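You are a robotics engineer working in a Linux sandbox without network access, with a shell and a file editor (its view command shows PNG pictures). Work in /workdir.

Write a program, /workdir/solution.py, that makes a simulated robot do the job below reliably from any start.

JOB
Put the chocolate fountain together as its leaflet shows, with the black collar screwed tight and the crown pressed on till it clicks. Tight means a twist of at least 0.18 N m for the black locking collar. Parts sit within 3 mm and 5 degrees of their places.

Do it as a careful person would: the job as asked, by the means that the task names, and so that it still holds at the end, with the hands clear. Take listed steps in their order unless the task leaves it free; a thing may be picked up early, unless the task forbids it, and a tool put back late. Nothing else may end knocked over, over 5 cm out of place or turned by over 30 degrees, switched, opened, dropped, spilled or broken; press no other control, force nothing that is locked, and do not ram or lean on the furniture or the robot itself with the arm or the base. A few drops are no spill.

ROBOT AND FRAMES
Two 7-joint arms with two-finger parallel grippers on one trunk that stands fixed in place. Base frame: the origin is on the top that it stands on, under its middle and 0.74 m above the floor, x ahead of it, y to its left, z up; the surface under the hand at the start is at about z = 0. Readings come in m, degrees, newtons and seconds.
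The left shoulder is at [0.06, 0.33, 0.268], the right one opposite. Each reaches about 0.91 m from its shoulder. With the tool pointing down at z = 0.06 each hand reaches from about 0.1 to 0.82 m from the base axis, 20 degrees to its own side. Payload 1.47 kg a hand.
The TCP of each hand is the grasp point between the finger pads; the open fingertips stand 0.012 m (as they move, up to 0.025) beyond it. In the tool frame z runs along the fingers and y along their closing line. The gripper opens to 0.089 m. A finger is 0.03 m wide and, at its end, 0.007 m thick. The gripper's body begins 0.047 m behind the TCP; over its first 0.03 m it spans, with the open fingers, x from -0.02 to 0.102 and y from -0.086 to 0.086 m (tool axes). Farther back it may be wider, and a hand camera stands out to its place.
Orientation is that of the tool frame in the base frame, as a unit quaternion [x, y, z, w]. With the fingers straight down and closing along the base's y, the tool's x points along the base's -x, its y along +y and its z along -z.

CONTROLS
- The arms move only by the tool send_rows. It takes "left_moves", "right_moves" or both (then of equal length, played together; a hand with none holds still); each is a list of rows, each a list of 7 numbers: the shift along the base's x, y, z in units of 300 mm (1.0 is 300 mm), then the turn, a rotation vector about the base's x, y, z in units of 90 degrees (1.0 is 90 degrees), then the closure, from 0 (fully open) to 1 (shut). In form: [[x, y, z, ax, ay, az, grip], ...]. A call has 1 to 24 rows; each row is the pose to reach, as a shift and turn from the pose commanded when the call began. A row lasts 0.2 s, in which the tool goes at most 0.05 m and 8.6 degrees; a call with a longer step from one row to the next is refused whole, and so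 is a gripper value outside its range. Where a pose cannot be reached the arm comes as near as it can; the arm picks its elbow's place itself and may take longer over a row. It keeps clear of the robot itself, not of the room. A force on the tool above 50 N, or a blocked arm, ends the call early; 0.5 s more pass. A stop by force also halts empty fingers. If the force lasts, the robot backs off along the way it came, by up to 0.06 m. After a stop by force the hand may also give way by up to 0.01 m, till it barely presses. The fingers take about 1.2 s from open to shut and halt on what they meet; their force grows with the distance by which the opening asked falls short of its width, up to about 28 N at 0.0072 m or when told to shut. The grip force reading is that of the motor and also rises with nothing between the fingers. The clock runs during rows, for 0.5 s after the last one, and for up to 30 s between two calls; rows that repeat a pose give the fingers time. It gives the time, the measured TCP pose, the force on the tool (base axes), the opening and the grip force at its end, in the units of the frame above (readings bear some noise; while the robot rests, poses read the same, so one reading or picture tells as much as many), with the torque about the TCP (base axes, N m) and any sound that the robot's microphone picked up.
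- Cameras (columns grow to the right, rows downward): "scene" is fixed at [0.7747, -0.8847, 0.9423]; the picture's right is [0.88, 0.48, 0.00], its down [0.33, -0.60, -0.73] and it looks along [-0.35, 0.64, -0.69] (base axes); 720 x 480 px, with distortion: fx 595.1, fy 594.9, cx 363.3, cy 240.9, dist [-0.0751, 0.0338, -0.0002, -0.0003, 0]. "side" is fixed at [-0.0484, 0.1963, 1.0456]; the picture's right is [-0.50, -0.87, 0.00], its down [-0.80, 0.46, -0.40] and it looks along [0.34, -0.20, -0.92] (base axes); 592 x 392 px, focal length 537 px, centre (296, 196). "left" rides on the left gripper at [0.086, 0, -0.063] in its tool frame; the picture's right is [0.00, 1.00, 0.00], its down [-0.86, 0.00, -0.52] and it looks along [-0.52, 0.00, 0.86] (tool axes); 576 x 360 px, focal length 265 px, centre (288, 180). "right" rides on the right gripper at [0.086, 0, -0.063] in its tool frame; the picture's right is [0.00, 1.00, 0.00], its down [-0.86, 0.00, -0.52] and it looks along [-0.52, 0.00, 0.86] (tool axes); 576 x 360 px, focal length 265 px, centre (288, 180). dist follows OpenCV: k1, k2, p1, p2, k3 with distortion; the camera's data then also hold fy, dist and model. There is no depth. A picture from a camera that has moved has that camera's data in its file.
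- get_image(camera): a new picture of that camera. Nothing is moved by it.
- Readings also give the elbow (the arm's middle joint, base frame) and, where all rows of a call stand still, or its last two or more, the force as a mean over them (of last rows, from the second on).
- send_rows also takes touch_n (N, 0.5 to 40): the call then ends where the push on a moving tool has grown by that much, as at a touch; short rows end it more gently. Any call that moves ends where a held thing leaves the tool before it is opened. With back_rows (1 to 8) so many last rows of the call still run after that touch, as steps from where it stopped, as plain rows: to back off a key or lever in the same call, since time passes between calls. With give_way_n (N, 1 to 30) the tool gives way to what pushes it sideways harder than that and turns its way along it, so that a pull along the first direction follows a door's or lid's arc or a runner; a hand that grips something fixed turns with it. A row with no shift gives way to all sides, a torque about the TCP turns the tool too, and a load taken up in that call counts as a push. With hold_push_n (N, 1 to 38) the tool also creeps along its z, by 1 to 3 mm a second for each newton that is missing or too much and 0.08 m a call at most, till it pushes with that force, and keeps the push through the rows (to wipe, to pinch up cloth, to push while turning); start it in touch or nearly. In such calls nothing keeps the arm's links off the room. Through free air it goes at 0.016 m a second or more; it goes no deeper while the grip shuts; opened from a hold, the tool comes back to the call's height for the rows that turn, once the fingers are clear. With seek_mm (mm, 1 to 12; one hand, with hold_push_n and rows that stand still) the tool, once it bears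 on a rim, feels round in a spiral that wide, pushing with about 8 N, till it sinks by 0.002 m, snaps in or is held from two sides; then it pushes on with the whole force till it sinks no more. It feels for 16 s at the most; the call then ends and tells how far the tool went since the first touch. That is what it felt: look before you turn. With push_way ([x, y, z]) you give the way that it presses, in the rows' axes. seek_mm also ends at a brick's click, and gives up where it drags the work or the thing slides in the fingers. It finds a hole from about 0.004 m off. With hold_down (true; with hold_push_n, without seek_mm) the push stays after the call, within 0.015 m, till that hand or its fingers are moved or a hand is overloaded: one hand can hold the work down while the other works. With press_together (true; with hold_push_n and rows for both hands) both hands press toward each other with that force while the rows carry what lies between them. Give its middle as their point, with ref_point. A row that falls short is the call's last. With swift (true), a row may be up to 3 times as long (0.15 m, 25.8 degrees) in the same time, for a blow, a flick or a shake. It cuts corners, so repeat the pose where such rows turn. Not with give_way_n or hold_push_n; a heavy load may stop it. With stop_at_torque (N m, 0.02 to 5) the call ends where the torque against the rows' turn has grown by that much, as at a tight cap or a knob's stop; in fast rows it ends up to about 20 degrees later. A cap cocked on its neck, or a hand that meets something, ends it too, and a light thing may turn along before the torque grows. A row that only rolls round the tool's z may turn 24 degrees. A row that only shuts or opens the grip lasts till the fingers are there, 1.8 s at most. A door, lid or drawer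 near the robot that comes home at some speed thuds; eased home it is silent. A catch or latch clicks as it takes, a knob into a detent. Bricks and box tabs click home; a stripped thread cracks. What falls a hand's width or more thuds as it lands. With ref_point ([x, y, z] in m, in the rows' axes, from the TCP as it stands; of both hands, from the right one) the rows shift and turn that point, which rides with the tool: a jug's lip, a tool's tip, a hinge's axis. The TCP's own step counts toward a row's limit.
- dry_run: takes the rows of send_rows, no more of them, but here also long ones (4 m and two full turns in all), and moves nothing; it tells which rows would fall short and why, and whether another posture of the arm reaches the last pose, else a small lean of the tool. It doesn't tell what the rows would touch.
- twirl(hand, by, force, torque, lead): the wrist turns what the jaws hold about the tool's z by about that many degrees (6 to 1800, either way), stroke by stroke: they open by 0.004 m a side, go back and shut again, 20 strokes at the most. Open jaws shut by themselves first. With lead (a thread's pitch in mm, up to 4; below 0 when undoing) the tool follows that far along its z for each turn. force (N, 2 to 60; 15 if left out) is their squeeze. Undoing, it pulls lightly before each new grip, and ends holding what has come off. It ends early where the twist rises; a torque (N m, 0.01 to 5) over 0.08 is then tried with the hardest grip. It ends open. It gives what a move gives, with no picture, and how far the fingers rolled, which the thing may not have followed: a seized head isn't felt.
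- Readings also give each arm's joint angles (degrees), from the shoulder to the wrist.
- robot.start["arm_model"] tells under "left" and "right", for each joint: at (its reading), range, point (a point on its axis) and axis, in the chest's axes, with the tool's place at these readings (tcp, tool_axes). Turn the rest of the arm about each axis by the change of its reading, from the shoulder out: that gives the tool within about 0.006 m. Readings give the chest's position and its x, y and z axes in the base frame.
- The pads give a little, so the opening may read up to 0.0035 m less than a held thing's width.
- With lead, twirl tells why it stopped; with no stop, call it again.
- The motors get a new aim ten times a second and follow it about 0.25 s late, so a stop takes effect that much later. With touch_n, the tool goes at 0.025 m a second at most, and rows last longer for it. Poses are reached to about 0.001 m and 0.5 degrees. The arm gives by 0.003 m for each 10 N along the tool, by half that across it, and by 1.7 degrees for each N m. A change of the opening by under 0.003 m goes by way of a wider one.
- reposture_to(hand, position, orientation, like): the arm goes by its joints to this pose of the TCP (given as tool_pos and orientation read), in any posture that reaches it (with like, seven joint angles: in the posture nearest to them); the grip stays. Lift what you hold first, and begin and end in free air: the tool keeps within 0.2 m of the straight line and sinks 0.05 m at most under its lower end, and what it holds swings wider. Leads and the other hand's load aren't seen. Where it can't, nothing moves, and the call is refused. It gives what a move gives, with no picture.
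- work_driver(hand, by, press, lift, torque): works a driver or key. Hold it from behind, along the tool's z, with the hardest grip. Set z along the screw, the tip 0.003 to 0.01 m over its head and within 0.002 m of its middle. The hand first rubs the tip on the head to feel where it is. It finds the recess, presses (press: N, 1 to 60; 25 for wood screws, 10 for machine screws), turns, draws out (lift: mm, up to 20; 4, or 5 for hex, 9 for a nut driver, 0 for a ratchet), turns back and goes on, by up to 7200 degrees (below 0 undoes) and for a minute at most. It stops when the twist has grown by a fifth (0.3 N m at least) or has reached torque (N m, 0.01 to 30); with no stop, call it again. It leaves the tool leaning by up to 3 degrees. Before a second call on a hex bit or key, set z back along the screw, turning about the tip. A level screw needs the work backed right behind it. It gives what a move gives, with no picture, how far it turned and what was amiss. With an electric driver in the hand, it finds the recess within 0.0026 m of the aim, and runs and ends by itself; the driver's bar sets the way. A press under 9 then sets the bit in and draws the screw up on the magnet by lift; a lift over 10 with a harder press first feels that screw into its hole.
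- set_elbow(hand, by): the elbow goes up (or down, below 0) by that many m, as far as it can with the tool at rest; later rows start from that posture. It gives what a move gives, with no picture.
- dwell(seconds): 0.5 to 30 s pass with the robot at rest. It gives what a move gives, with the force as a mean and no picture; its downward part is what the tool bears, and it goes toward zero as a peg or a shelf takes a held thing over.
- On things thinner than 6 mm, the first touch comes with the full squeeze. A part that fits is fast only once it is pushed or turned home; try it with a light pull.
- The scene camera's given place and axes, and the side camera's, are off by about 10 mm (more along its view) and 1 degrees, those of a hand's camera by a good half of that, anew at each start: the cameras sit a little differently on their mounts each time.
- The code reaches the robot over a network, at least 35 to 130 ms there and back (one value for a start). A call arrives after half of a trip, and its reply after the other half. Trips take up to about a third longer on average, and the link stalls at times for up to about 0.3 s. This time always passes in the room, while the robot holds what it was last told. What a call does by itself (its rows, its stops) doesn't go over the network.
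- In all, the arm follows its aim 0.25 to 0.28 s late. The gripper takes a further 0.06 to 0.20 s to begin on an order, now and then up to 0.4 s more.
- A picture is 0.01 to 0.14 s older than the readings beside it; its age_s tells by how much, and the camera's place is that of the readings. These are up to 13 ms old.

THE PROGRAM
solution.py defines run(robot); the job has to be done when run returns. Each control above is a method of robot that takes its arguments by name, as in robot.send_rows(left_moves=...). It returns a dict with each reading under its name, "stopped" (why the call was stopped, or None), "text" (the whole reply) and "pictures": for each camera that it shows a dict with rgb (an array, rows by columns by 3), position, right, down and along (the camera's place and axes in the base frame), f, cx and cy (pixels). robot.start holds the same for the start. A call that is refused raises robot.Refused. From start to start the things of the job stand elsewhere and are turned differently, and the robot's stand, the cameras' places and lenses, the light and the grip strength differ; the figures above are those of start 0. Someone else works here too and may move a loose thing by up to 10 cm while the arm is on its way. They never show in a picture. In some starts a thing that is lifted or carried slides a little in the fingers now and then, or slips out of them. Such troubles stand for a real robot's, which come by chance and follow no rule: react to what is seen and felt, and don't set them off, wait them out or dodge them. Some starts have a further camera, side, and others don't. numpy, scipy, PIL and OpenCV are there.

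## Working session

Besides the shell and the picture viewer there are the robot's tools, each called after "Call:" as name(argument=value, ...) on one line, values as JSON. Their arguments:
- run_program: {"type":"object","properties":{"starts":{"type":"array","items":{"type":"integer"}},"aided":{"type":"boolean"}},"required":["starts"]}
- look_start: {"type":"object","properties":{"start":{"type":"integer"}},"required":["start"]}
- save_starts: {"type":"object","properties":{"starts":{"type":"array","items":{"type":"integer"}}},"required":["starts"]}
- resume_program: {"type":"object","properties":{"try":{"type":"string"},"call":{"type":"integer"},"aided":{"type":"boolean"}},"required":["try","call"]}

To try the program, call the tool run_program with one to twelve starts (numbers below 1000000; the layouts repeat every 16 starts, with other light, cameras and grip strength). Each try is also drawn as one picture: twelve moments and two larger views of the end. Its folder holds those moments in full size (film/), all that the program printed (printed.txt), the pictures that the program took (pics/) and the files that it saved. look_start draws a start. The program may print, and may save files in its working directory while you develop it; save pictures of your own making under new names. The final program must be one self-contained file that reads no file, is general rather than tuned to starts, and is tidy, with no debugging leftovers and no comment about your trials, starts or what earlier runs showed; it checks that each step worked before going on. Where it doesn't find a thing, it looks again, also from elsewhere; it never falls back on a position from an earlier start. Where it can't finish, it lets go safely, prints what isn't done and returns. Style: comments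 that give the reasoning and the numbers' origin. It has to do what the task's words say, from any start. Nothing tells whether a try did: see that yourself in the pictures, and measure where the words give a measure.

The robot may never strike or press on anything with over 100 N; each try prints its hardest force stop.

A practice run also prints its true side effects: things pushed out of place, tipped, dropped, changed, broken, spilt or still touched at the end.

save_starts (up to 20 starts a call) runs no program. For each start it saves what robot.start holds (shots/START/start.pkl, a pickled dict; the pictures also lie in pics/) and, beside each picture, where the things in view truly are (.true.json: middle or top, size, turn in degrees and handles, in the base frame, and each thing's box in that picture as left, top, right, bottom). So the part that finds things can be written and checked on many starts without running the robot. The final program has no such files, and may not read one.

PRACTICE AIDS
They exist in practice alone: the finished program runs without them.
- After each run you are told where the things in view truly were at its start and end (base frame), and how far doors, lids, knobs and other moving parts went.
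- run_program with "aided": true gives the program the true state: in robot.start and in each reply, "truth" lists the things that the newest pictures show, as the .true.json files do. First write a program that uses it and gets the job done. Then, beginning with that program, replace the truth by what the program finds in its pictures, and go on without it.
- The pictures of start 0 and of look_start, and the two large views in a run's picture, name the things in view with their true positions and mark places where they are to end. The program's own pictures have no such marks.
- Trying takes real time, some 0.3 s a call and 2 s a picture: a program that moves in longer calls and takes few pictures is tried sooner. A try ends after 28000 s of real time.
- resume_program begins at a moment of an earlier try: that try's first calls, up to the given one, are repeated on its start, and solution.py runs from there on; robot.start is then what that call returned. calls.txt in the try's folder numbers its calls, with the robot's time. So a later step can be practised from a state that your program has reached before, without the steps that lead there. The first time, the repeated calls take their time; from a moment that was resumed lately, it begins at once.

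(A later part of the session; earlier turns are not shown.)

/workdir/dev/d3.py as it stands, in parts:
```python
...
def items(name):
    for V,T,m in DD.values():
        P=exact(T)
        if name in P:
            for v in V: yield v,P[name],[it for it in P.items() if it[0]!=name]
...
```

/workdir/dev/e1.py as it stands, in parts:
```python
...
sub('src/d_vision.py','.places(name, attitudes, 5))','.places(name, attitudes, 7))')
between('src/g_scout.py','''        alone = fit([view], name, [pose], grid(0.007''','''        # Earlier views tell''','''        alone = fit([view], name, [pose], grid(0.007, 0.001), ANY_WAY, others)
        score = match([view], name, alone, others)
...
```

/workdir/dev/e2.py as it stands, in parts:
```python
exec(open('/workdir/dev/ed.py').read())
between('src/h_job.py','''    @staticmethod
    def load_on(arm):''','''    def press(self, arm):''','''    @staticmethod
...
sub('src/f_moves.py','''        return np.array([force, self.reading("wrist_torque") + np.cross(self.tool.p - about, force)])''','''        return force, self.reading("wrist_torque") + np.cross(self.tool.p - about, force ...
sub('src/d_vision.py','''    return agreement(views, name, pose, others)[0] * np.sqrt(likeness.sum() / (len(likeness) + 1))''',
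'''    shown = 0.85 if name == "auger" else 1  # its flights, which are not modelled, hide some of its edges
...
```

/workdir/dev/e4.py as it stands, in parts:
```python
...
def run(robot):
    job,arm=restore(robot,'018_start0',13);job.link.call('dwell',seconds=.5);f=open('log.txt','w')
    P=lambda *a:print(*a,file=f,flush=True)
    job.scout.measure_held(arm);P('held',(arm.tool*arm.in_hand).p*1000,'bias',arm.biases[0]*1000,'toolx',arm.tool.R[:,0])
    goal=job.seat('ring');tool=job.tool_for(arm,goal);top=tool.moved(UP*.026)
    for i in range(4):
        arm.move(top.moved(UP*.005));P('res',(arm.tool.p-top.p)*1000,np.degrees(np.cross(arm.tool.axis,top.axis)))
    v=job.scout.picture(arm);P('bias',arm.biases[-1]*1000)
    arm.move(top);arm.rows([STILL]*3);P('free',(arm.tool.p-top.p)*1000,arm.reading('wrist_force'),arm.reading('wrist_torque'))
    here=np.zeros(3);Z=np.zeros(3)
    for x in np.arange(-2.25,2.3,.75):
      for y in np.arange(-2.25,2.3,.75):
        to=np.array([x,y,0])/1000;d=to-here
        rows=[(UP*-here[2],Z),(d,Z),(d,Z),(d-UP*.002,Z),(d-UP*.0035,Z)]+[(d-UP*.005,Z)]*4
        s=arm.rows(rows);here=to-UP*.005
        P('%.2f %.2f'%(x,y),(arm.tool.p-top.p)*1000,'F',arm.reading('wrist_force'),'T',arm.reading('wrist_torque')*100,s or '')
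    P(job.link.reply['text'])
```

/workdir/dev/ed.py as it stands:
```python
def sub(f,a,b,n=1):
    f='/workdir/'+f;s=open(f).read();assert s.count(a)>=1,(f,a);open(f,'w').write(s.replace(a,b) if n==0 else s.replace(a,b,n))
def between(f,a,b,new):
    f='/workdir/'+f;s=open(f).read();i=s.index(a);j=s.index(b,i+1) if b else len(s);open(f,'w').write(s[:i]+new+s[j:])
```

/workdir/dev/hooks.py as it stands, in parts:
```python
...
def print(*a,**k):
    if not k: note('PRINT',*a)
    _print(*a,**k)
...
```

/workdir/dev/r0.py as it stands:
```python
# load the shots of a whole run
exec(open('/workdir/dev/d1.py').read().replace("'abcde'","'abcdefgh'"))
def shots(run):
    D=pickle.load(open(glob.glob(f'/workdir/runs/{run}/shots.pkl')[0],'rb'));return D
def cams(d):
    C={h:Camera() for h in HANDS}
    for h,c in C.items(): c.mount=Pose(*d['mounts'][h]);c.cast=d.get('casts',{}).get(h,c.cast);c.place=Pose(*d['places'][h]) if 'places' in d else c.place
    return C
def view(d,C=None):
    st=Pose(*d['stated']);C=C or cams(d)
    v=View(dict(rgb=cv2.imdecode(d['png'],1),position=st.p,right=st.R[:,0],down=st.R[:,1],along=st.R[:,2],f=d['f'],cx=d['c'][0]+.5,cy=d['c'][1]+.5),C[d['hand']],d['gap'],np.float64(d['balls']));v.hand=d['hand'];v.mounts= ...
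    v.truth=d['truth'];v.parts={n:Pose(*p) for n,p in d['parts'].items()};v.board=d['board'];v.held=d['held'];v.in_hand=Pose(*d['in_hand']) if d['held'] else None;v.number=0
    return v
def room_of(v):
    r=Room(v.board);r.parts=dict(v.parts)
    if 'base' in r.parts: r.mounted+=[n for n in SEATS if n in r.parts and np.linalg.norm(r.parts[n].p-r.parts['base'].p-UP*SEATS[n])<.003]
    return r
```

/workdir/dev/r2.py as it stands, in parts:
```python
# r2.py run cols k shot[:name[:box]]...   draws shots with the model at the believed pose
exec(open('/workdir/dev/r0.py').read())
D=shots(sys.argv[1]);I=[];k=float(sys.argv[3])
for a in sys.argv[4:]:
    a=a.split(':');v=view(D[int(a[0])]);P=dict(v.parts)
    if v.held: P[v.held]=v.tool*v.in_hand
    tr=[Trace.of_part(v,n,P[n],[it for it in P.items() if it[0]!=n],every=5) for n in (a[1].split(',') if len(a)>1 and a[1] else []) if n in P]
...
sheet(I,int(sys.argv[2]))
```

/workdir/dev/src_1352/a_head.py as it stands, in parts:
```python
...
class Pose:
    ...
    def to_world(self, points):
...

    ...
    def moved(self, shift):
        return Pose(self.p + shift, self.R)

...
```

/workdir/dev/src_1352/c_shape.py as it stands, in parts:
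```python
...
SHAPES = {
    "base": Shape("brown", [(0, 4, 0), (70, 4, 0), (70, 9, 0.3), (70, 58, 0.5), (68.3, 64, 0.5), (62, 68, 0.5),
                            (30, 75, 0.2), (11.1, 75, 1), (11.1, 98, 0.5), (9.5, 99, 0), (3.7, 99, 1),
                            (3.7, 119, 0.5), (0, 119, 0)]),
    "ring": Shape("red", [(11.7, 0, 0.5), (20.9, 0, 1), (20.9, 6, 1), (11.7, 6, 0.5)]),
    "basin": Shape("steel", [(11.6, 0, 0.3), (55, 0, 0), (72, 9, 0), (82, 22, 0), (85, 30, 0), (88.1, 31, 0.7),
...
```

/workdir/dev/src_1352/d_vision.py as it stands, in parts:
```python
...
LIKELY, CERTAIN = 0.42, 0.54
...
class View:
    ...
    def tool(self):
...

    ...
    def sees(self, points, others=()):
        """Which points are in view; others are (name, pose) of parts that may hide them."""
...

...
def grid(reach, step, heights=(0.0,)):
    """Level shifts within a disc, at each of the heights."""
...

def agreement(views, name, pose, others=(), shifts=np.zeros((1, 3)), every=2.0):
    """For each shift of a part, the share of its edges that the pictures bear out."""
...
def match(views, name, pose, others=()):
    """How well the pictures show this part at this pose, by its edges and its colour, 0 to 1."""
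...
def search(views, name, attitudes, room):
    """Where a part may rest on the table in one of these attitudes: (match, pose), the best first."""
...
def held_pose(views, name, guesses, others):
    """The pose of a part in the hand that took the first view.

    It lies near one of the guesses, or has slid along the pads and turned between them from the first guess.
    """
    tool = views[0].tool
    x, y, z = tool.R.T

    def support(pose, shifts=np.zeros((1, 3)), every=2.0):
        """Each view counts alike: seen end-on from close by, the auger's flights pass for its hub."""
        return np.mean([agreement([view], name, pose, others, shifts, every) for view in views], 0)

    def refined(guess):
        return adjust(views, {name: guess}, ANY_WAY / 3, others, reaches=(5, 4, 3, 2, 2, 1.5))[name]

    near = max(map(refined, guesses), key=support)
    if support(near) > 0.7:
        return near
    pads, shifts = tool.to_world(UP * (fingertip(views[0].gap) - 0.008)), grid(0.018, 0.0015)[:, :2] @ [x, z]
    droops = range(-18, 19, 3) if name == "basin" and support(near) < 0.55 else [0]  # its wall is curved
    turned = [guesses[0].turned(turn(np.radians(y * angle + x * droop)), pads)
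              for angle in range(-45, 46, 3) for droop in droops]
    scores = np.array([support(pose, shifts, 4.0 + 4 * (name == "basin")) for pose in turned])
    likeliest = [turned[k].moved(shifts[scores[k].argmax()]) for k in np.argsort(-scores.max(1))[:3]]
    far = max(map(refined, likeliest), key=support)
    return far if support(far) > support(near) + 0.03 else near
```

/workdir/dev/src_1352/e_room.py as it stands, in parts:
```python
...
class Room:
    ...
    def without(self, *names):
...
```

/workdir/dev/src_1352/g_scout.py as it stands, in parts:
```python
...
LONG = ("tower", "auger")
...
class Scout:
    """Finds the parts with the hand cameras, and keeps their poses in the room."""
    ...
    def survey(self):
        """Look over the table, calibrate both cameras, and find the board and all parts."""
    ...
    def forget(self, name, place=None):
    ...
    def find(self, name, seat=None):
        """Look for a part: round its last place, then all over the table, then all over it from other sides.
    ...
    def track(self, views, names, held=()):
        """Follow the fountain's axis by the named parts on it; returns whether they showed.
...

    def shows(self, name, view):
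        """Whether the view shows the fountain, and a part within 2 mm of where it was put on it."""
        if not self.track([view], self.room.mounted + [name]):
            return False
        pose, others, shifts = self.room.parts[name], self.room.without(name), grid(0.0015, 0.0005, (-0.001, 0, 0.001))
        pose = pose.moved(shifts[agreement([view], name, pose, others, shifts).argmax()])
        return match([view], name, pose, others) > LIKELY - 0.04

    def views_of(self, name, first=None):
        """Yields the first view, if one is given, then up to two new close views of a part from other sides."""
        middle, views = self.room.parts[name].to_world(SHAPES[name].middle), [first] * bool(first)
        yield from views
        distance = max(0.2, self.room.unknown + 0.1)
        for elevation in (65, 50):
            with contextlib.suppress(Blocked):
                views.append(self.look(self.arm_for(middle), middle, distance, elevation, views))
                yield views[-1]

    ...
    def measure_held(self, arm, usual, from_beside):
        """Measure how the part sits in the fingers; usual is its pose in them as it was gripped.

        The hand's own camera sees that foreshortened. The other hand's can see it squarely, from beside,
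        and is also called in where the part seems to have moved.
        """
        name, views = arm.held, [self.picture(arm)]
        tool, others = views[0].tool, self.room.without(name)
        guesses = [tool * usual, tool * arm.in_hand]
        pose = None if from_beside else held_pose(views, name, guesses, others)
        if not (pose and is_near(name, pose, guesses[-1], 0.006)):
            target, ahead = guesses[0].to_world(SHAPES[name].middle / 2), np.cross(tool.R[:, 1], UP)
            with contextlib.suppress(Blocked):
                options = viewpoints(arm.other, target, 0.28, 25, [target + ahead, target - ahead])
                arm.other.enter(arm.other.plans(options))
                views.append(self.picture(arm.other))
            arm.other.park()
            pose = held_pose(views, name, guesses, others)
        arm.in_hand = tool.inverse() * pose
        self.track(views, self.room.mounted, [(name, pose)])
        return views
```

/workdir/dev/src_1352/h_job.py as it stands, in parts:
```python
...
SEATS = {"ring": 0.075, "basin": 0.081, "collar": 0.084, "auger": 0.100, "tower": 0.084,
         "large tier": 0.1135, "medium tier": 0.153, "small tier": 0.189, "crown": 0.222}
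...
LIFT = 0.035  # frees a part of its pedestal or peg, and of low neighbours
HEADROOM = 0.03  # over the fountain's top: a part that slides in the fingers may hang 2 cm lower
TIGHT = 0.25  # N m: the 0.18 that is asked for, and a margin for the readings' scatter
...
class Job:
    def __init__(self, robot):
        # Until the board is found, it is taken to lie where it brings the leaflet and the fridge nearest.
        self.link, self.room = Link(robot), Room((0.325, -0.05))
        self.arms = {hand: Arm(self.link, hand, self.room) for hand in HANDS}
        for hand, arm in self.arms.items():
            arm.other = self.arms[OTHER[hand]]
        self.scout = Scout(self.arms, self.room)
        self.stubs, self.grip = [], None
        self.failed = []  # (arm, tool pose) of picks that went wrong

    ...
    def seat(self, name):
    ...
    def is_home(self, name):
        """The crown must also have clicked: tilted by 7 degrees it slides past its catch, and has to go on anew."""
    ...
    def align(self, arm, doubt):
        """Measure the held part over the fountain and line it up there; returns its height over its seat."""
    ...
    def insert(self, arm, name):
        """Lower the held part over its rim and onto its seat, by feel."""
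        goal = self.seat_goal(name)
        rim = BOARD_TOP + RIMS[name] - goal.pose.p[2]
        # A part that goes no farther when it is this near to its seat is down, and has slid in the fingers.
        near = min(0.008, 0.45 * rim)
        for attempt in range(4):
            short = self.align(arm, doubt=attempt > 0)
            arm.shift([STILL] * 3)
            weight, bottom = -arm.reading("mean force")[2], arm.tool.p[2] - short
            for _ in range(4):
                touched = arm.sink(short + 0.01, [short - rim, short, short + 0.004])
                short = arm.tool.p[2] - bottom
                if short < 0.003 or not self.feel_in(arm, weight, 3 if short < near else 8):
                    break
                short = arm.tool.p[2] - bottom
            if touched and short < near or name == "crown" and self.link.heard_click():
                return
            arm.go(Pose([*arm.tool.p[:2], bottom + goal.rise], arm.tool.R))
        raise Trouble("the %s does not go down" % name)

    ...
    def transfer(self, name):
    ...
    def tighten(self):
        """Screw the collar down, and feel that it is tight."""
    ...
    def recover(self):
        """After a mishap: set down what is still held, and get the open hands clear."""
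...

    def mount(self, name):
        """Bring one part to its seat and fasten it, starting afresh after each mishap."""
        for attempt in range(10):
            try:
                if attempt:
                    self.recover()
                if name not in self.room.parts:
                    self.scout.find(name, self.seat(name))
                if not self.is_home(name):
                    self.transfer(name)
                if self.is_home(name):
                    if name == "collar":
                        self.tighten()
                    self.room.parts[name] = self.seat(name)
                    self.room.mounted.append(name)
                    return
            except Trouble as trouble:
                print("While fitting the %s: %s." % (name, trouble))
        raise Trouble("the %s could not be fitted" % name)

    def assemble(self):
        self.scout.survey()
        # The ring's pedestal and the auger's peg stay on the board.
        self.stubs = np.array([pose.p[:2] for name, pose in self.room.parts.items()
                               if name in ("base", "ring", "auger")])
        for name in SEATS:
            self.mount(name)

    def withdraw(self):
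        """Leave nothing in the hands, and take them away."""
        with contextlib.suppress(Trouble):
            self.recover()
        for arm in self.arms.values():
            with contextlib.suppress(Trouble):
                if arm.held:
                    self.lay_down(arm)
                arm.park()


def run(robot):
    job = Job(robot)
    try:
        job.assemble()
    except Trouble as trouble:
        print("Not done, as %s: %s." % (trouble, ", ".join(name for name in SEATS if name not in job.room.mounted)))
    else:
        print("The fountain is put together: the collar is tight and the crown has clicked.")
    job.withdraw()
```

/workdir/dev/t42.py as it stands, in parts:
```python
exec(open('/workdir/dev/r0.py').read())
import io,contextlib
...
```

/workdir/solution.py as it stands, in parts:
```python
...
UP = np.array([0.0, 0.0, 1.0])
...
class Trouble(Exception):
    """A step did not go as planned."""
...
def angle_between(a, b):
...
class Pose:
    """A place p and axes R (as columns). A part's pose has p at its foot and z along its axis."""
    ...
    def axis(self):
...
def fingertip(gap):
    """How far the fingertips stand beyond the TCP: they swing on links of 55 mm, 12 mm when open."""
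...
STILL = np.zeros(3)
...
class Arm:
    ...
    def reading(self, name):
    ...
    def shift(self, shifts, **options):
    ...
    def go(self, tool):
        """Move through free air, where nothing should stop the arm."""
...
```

```bash
cd /workdir; nproc; cat > dev/t50.py <<'EOF'
exec(open('/workdir/dev/r0.py').read())
mod=int(sys.argv[1])
for i,f in enumerate(sorted(glob.glob('/workdir/runs/0[345]*/shots.pkl'))):
    if i%4!=mod: continue
    run=f.split('/')[-2];D=shots(run)
    for k,(d,e) in enumerate(zip(D,D[1:])):
        n=d['held']
        if not n or 'base' not in d['parts']: continue
        two=e['hand']!=d['hand'] and n not in e['parts'] and np.abs(e['qo']-d['q']).max()<2
        if not two and run[:3]<'048': continue
        C=cams(d);V=[view(d,C)]+[view(e,C)]*two;room=room_of(V[0])
        held=V[0].tool*V[0].in_hand
        if np.linalg.norm((held.p-room.parts['base'].p)[:2])>.04: continue
        s=Scout({},room);ok=s.track(V,room.mounted,[(n,held)]);b=room.mounted[-1];others=room.without(b)+[(n,held)]
        sh=grid(0.003,0.0005,(-.001,0,.001));out=[]
        for v in V:
            pose=room.parts[b];pose=pose.moved(sh[agreement([v],b,pose,others,sh).argmax()])
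            out.append('%.2f %.2f'%(match([v],b,pose,others),v.sees(pose.to_world(SHAPES[b].body),others).mean()))
        print(b.replace(' ','_'),run,k,ok,*out,flush=True)
EOF
for m in 0 1 2 3; do OMP_NUM_THREADS=1 python3 dev/t50.py $m > /tmp/t50_$m.txt 2>&1 & done; wait; cat /tmp/t50_?.txt > /tmp/t50.txt; python3 - <<'EOF'
import collections,numpy as np
G=collections.defaultdict(list)
for l in open('/tmp/t50.txt'):
    a=l.split()
    if len(a) in(6,8): G[a[0],len(a)].append(a)
    else: print(l)
for (b,n),L in sorted(G.items()):
    M=np.array([[float(x) for x in a[4:]] for a in L]);best=M[:,::2].max(1)
    print(b,(n-4)//2,len(L),'best pct',np.percentile(best,[0,10,50]).round(2),[(L[i][1][:3]+L[i][1][9:],*L[i][2:]) for i in np.argsort(best)[:(7 if b=='auger' else 2)]])
EOF
```

```text
2
Traceback (most recent call last):

    C=cams(d);V=[view(d,C)]+[view(e,C)]*two;room=room_of(V[0])

                            ~~~~~~~~~~~^~~~

TypeError: can't multiply sequence by non-int of type 'numpy.bool'

Traceback (most recent call last):

    C=cams(d);V=[view(d,C)]+[view(e,C)]*two;room=room_of(V[0])

                            ~~~~~~~~~~~^~~~

TypeError: can't multiply sequence by non-int of type 'numpy.bool'

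Traceback (most recent call last):

    C=cams(d);V=[view(d,C)]+[view(e,C)]*two;room=room_of(V[0])

                            ~~~~~~~~~~~^~~~

TypeError: can't multiply sequence by non-int of type 'numpy.bool'

Traceback (most recent call last):

    C=cams(d);V=[view(d,C)]+[view(e,C)]*two;room=room_of(V[0])

                            ~~~~~~~~~~~^~~~

TypeError: can't multiply sequence by non-int of type 'numpy.bool'
Traceback (most recent call last):
  File "<stdin>", line 8, in <module>
ValueError: could not convert string to float: 'in'
```

```bash
cd /workdir; python3 dev/r2.py 053_start162 3 1 38:tower 39:tower,auger 41:auger 43:auger 44:tower 45:tower 46:tower 52:tower 53:auger
```

```text
(no output)
```

View /workdir/dev/v.png

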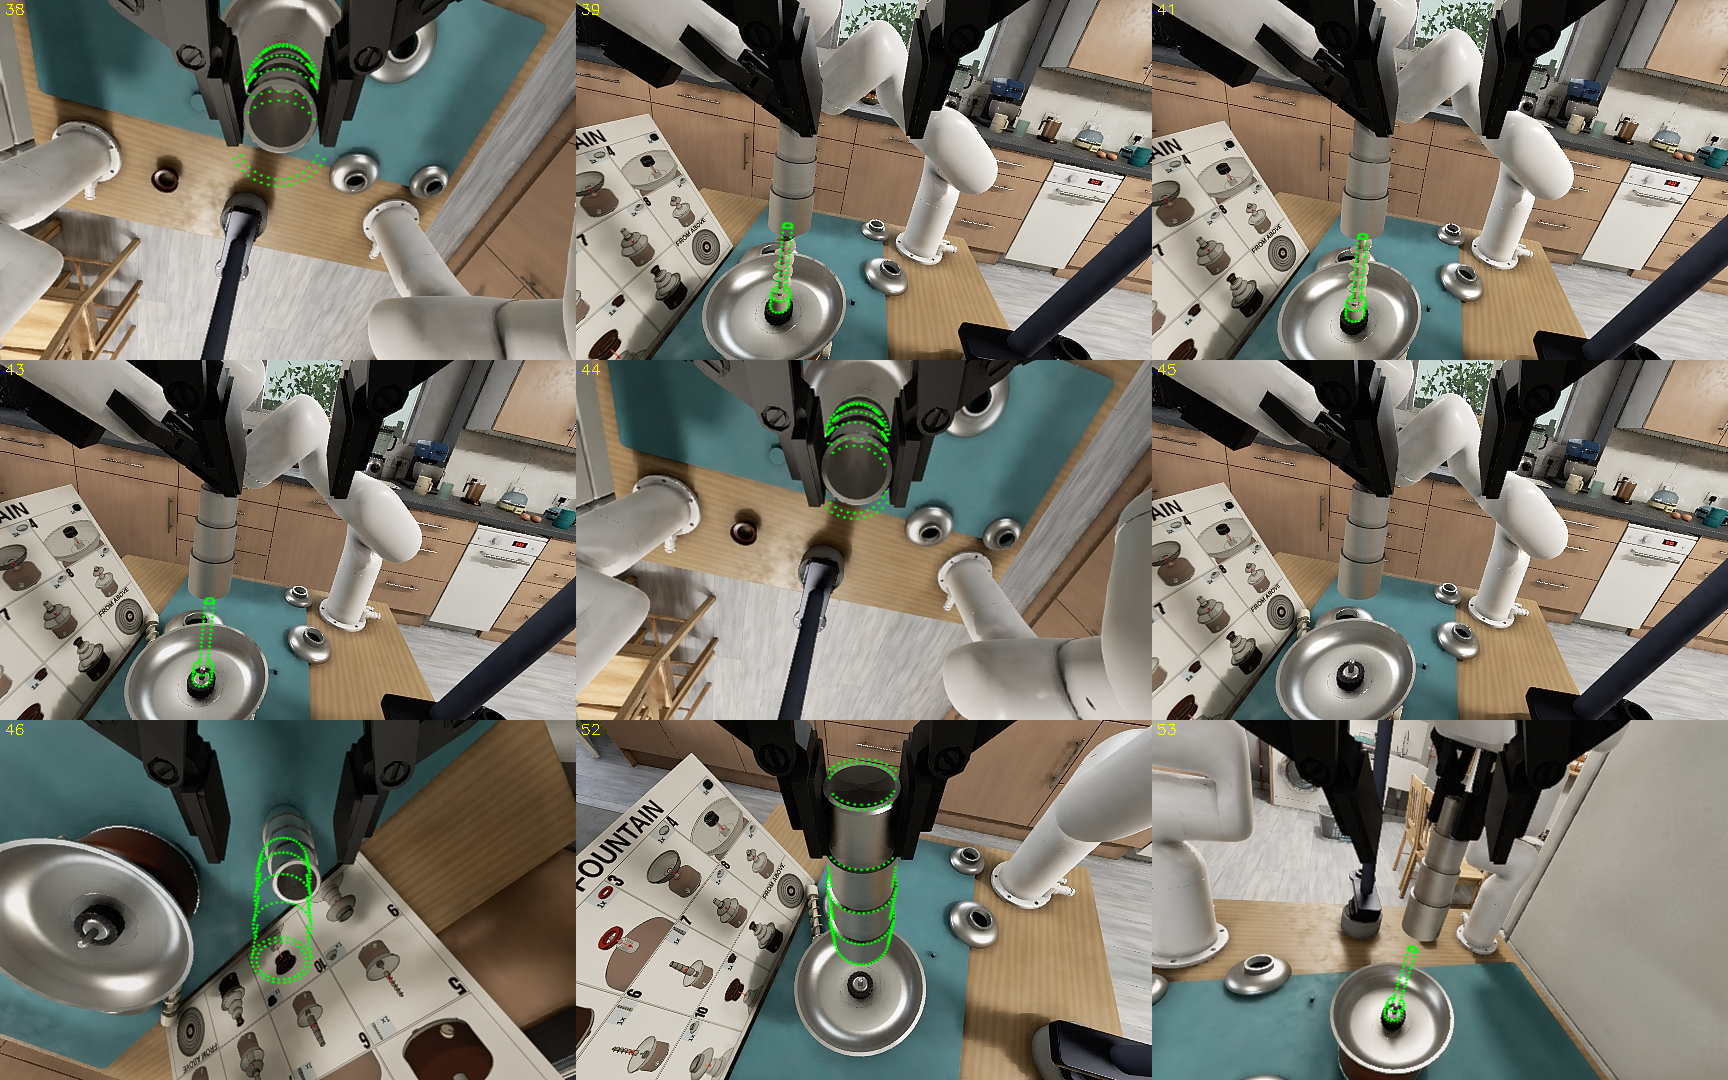

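```bash
cd /workdir; sed -i "s/two=e\['hand'\]!=d\['hand'\] and n not in e\['parts'\] and np.abs(e\['qo'\]-d\['q'\]).max()<2/two=bool(e['hand']!=d['hand'] and n not in e['parts'] and np.abs(e['qo']-d['q']).max()<2)/; s/i%4!=mod/i%2!=mod/" dev/t50.py; rm /tmp/t50_?.txt
for m in 0 1; do OMP_NUM_THREADS=1 python3 dev/t50.py $m > /tmp/t50_$m.txt 2>&1 & done; wait; cat /tmp/t50_?.txt > /tmp/t50.txt; cat > /tmp/s50.py <<'EOF'
import collections,numpy as np
G=collections.defaultdict(list)
for l in open('/tmp/t50.txt'):
    a=l.split()
    if len(a) in(6,8): G[a[0],len(a)].append(a)
    else: print(l)
for (b,n),L in sorted(G.items()):
    M=np.array([[float(x) for x in a[4:]] for a in L]);best=M[:,::2].max(1)
    print(b,(n-4)//2,len(L),'best pct',np.percentile(best,[0,10,50]).round(2),' | '.join(' '.join((L[i][1][:3]+'_'+L[i][1][9:],*L[i][2:])) for i in np.argsort(best)[:(7 if b=='auger' else 2)]))
EOF
python3 /tmp/s50.py; grep -hE "held (tower|auger)" runs/0[2345]*/log.txt | python3 -c "
import sys,re,numpy as np
o=[]
for l in sys.stdin:
    m=re.search(r'held (\w+).*slide \[(.*?)\] \[(.*?)\].*ERR \[(.*?)\]',l)
    if m: o.append((round(float(np.linalg.norm(np.fromstring(m[2],sep=' ')))),m[1],m[2],m[3],m[4]))
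for x in sorted(o)[::-1][:22]: print(*x,sep=' | ')
print(len(o))"
```

```text
auger 2 71 best pct [0.23 0.53 0.62] 053_162 42 True 0.00 0.00 0.23 0.92 | 053_162 44 True 0.00 0.00 0.25 0.90 | 053_162 52 True 0.37 0.80 0.26 0.90 | 030_71 28 False 0.05 0.05 0.46 0.22 | 030_80 62 True 0.00 0.00 0.49 0.90 | 048_147 39 True 0.00 0.00 0.50 0.48 | 040_107 28 True 0.00 0.00 0.52 0.27
base 1 23 best pct [0.59 0.6  0.63] 053_162 14 True 0.59 0.97 | 053_163 14 True 0.60 1.00
base 2 2 best pct [0.53 0.54 0.58] 030_75 15 True 0.53 0.97 0.53 1.00 | 048_139 14 True 0.63 0.97 0.50 1.00
basin 1 24 best pct [0.64 0.67 0.73] 053_163 23 True 0.64 0.83 | 048_129 26 True 0.65 0.78
basin 2 3 best pct [0.69 0.69 0.69] 030_75 27 True 0.56 0.75 0.69 0.92 | 030_74 26 True 0.69 0.68 0.57 0.98
collar 2 41 best pct [0.56 0.57 0.63] 048_139 33 True 0.53 0.85 0.56 0.78 | 053_163 28 True 0.51 0.83 0.56 0.78
large_tier 1 23 best pct [0.41 0.47 0.52] 048_142 46 True 0.41 0.18 | 048_127 43 True 0.46 0.22
large_tier 2 3 best pct [0.62 0.62 0.63] 034_85 38 True 0.46 0.20 0.62 0.80 | 034_85 40 True 0.55 0.18 0.63 0.80
medium_tier 1 23 best pct [0.44 0.48 0.58] 053_166 42 True 0.44 0.22 | 053_163 42 True 0.47 0.27
medium_tier 2 5 best pct [0.56 0.56 0.57] 030_73 41 True 0.24 0.20 0.56 0.75 | 030_73 43 True 0.49 0.32 0.56 0.75
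ring 1 24 best pct [0.34 0.42 0.49] 048_146 25 True 0.34 0.55 | 053_170 20 True 0.35 0.55
ring 2 1 best pct [0.58 0.58 0.58] 039_60 18 True 0.53 0.72 0.58 0.78
small_tier 1 11 best pct [0.5  0.57 0.62] 048_142 52 True 0.50 0.40 | 048_144 45 True 0.57 0.70
small_tier 2 39 best pct [0.55 0.58 0.61] 030_78 42 True 0.55 0.72 0.51 0.78 | 053_168 57 True 0.56 0.73 0.54 0.77
tower 1 24 best pct [0.53 0.57 0.6 ] 053_165 38 True 0.53 1.00 | 048_143 39 True 0.56 0.98
tower 2 2 best pct [0.62 0.62 0.62] 030_75 48 True 0.62 1.00 0.58 0.42 | 030_75 46 True 0.63 0.68 0.49 0.85
41 | auger | -35.3   1.1 -21.  |   0.  -45.1  -0.  | -27.   47.4  -3.4
40 | auger | -31.6   1.2 -24.1 |   0.  -45.1  -0.  | -27.9  47.    0.1
39 | auger | -33.4   1.6 -20.9 |  -0.4 -44.4  -0.  | -28.   45.7  -2.6
38 | auger | -28.9   1.1 -25.3 |  -0.2 -45.   -0.  | -25.5  44.4   6.9
37 | auger | -26.4   0.5 -26.5 |  -0.2 -45.    0.  | -43.1  -0.3  28.2
32 | auger | -29.3  -0.4  12.2 |  -0. -40.   0. |  -0.1 -25.4 -18.5
32 | auger | -29.2  -0.3  12.1 |  -0.1 -40.    0.  |  -0.3 -25.5 -18. 
31 | auger | -29.1  -0.3  12.  |  -0. -40.  -0. |  -0.5 -25.8 -18.3
30 | auger | -28.3   0.3  11.3 |  -0.7 -39.9   0.  |   0.9 -27.3 -14.3
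29 | auger | -28.7   0.1  -5.2 |  -0.1 -28.5   0.  | -13.  -22.8  24.7
25 | auger | -23.5   0.1  -8.4 |  -0.1 -28.8   0.  | -20.1 -12.7   9.6
23 | auger | -21.7   0.    7.9 |   0.2 -28.8  -0.  | 22.8 -5.6  9. 
23 | auger | -21.4  -0.2   7.6 |  -0.  -35.8  -0.  |  12.6 -21.2  -3.7
21 | tower | -18.6   1.4  10.2 | -0.2  0.1 -0.4 | -1.8  1.7 12.3
20 | auger | 19.1  0.2  5.3 | -0.2 29.6  0.  |  1.5 -0.6  0.1
19 | auger | 17.6  0.2  6.1 | -0.3 31.1  0.  |  0.3  0.2 -0.1
18 | tower | -15.6   0.4   9.5 | -0.6  0.7 -1.  | -0.8 -2.5 11.3
17 | tower | -14.3   0.1   9.8 | 0.2 0.2 0.3 | -0.9 -0.  10.6
13 | tower |   8.3  -0.7 -10.2 | -0.1 -0.2 -0.1 |  0.3  0.5 45.6
13 | auger | 11.9 -0.1  4.8 |  0.1 17.1 -0.  |  8.2 -8.9 -3.4
12 | tower | 10.7  0.5  5.1 | -0.  18.6 -0.  |  1.8 -8.7 10. 
11 | tower | 9.1 0.4 6.  | -0.3 18.4 -0.6 |  2.  -9.7  6.9
276
```

```bash
cd /workdir; cat > /tmp/e5.py <<'EOF'
exec(open('/workdir/dev/ed.py').read())
f='src/d_vision.py'
sub(f,"""    pads, shifts = tool.to_world(UP * (fingertip(views[0].gap) - 0.008)), grid(0.018, 0.0015)[:, :2] @ [x, z]
""","""    # A slide of over 18 mm takes a part out of the pads, unless it runs along a long part's axis.
    shifts = grid(max(0.018, SHAPES[name].height / 3), 0.0015)[:, :2] @ [x, z]
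    shifts = shifts[np.linalg.norm(np.cross(shifts, guesses[0].axis), axis=1) < 0.0181]
    pads = tool.to_world(UP * (fingertip(views[0].gap) - 0.008))
""")
f='src/g_scout.py'
between(f,"    def shows(self, name, view):","    def views_of(",'''    def match_within(self, name, view, reach, held=()):
        """How well the view shows a part within this reach of its place."""
        pose, others = self.room.parts[name], self.room.without(name) + list(held)
        shifts = grid(reach, 0.0005, (-0.001, 0, 0.001))
        return match([view], name, pose.moved(shifts[agreement([view], name, pose, others, shifts).argmax()]), others)

    def shows(self, name, view):
        """Whether the view shows the fountain, and a part within 2 mm of where it was put on it."""
        return self.track([view], self.room.mounted + [name]) and self.match_within(name, view, 0.0015) > LIKELY - 0.04

    def check_top(self, views, held):
        """The part that went on last may have been knocked off since, or drawn off by one that was raised again."""
        name = self.room.mounted[-1]
        body, others = self.room.parts[name].to_world(SHAPES[name].body), self.room.without(name) + held
        in_sight = any(view.sees(body, others).mean() > 0.4 for view in views)
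        if name != "base" and in_sight and all(self.match_within(name, view, 0.003, held) < LIKELY for view in views):
            self.forget(self.room.mounted.pop())
            raise Trouble("the %s has left its place" % name)

''')
sub(f,'''        self.track(views, self.room.mounted, [(name, pose)])
        return views
''','''        self.track(views, self.room.mounted, [(name, pose)])
        if len(views) > 1:
            self.check_top(views, [(name, pose)])
        return views
''')
f='src/h_job.py'
sub(f,"HEADROOM = 0.03  # over the fountain's top: a part that slides in the fingers may hang 2 cm lower","HEADROOM = 0.04  # over the fountain's top: a part that slides in the fingers may hang 3 cm lower")
sub(f,"self.stubs, self.grip = [], None","self.stubs, self.grip, self.mishap = [], None, False")
sub(f,"""            short = self.align(arm, doubt=attempt > 0)
            arm.shift([STILL] * 3)
            weight, bottom = -arm.reading("mean force")[2], arm.tool.p[2] - short
""","""            short = self.align(arm, doubt=self.mishap or attempt > 0)
            arm.shift([STILL] * 3)
            weight, seated = -arm.reading("mean force")[2], arm.tool.moved(-UP * short)
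""")
sub(f,"short = arm.tool.p[2] - bottom","short = arm.tool.p[2] - seated.p[2]",0)
sub(f,"""            arm.go(Pose([*arm.tool.p[:2], bottom + goal.rise], arm.tool.R))
""","""            for height in (short + 0.003, goal.rise):  # back along the axis, so that it drags nothing with it
                arm.go(seated.moved(UP * height))
""")
between(f,"    def mount(self, name):","    def withdraw(self):",'''    def mount(self, name):
        """Take a part one step nearer to its seat, and fasten it if it is there."""
        if self.mishap:
            self.recover()
        if name not in self.room.parts:
            self.scout.find(name, self.seat(name))
        if not self.is_home(name):
            self.transfer(name)
        if self.is_home(name):
            if name == "collar":
                self.tighten()
            self.room.parts[name], self.mishap = self.seat(name), False
            self.room.mounted.append(name)

    def unfitted(self):
        return [name for name in SEATS if name not in self.room.mounted]

    def assemble(self):
        """Work on the first part that is not on the fountain, starting afresh after each mishap."""
        self.scout.survey()
        # The ring's pedestal and the auger's peg stay on the board.
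        self.stubs = np.array([pose.p[:2] for name, pose in self.room.parts.items()
                               if name in ("base", "ring", "auger")])
        attempts = collections.Counter()
        while self.unfitted():
            name = self.unfitted()[0]
            attempts[name] += 1
            if attempts[name] > 10:
                raise Trouble("the %s could not be fitted" % name)
            try:
                self.mount(name)
            except Trouble as trouble:
                print("While fitting the %s: %s." % (name, trouble))
                self.mishap = True

''')
sub(f,'''", ".join(name for name in SEATS if name not in job.room.mounted)))''','''", ".join(job.unfitted())))''')
EOF
python3 /tmp/e5.py; dev/mk.sh abcdefgh; python3 dev/lint.py | grep -v ^word; cp dev/final_1352.py solution.py
cat > dev/t51.py <<'EOF'
exec(open('/workdir/dev/r0.py').read())
mod=int(sys.argv[1])
for i,f in enumerate(sorted(glob.glob('/workdir/runs/0[345]*/shots.pkl'))[::-1]):
    if i%2!=mod: continue
    run=f.split('/')[-2];D=shots(run);k0={}
    for k,(d,e) in enumerate(zip(D,D[1:])):
        n=d['held']
        for m in d['parts']: k0.pop(m,0)
        if n not in LONG or 'base' not in d['parts']: continue
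        k0.setdefault(n,k)
        if not(e['hand']!=d['hand'] and n not in e['parts'] and np.abs(e['qo']-d['q']).max()<2) or n not in d['truth']: continue
        C=cams(d);V=[view(d,C),view(e,C)];others=room_of(V[0]).without(n);tool=V[0].tool;T=d['truth'][n]
        g=[tool*Pose(*D[k0[n]]['in_hand']),tool*V[0].in_hand];t=time.time();m=SHAPES[n].middle
        p=held_pose(V,n,g,others)
        print(n,run,k,'slid %.0f'%(1000*np.linalg.norm(g[0].to_world(m)-T['centre'])),'err %.1f'%(1000*np.linalg.norm(p.to_world(m)-T['centre'])),'dt %.0f'%(angle_between(p.axis,UP)-T['tilt']),*['%.2f'%agreement([v],n,p,others)[0] for v in V],'%.1fs'%(time.time()-t),flush=True)
EOF
for m in 0 1; do OMP_NUM_THREADS=1 timeout 400 python3 dev/t51.py $m > /tmp/t51_$m.txt 2>&1 & done; wait; cat /tmp/t51_?.txt > /tmp/t51.txt; wc -l /tmp/t51.txt; sort -k7 -n -r /tmp/t51.txt | head -8; echo; sort -k5 -n -r /tmp/t51.txt | head -14
```

```text
unused def run 2067
undefined set()
112 /tmp/t51.txt
tower 030_start74 36 slid 3 err 3.0 dt 0 0.68 0.39 2.1s
tower 053_start168 40 slid 3 err 2.5 dt -0 0.68 0.52 2.2s
tower 053_start162 44 slid 34 err 2.5 dt 0 0.67 0.67 2.1s
auger 048_start140 28 slid 1 err 2.3 dt 1 0.48 0.59 1.6s
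tower 030_start78 28 slid 3 err 2.2 dt -0 0.47 0.64 2.6s
tower 053_start162 40 slid 30 err 2.1 dt -2 0.63 0.58 2.4s
tower 053_start160 36 slid 3 err 2.1 dt 1 0.71 0.60 2.2s
tower 048_start142 35 slid 2 err 2.1 dt 0 0.61 0.58 2.8s

tower 053_start162 44 slid 34 err 2.5 dt 0 0.67 0.67 2.1s
tower 053_start162 42 slid 34 err 0.4 dt -1 0.72 0.69 2.0s
tower 053_start162 40 slid 30 err 2.1 dt -2 0.63 0.58 2.4s
tower 053_start162 38 slid 28 err 1.9 dt -0 0.76 0.58 2.3s
auger 041_start120 45 slid 20 err 1.0 dt -1 0.57 0.58 1.6s
auger 041_start120 37 slid 20 err 0.4 dt 0 0.53 0.68 1.7s
auger 041_start120 43 slid 19 err 1.1 dt -0 0.58 0.57 1.6s
auger 041_start120 41 slid 19 err 1.6 dt 0 0.53 0.58 1.5s
auger 041_start120 39 slid 19 err 1.5 dt -1 0.54 0.56 1.6s
auger 041_start120 50 slid 18 err 0.3 dt -1 0.65 0.66 1.6s
auger 041_start124 38 slid 17 err 0.3 dt -0 0.56 0.56 1.5s
auger 041_start124 36 slid 17 err 1.1 dt -1 0.56 0.59 1.6s
auger 041_start124 34 slid 17 err 1.3 dt 0 0.56 0.58 1.7s
auger 041_start124 32 slid 17 err 1.5 dt 1 0.52 0.65 1.7s
```

```bash
cd /workdir && ls && cat dev/mk.sh && dev/mk.sh abcdefgh && python3 dev/lint.py | grep -v ^word; wc solution.py; cp solution.py dev/final_1435.py; cp -r src dev/src_1435; grep -n -i "truth\|open(\|pickle\|stunt\|hook" solution.py | head
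```

```text
dev
pics
runs
shots
solution.py
src
start0
#!/bin/bash
# mk.sh letters files...
cd /workdir; L=$1; shift
(for ((i=0;i<${#L};i++)); do cat src/${L:$i:1}_*.py; done; cat "$@" </dev/null) > solution.py
python3 -c "import solution"
unused def run 2067
undefined set()
  2075  14031 111915 solution.py
759:        places = (middle + tile)[room.is_open(middle + tile, SHAPES[name].radius)]
902:    def is_open(self, points, margin):
```

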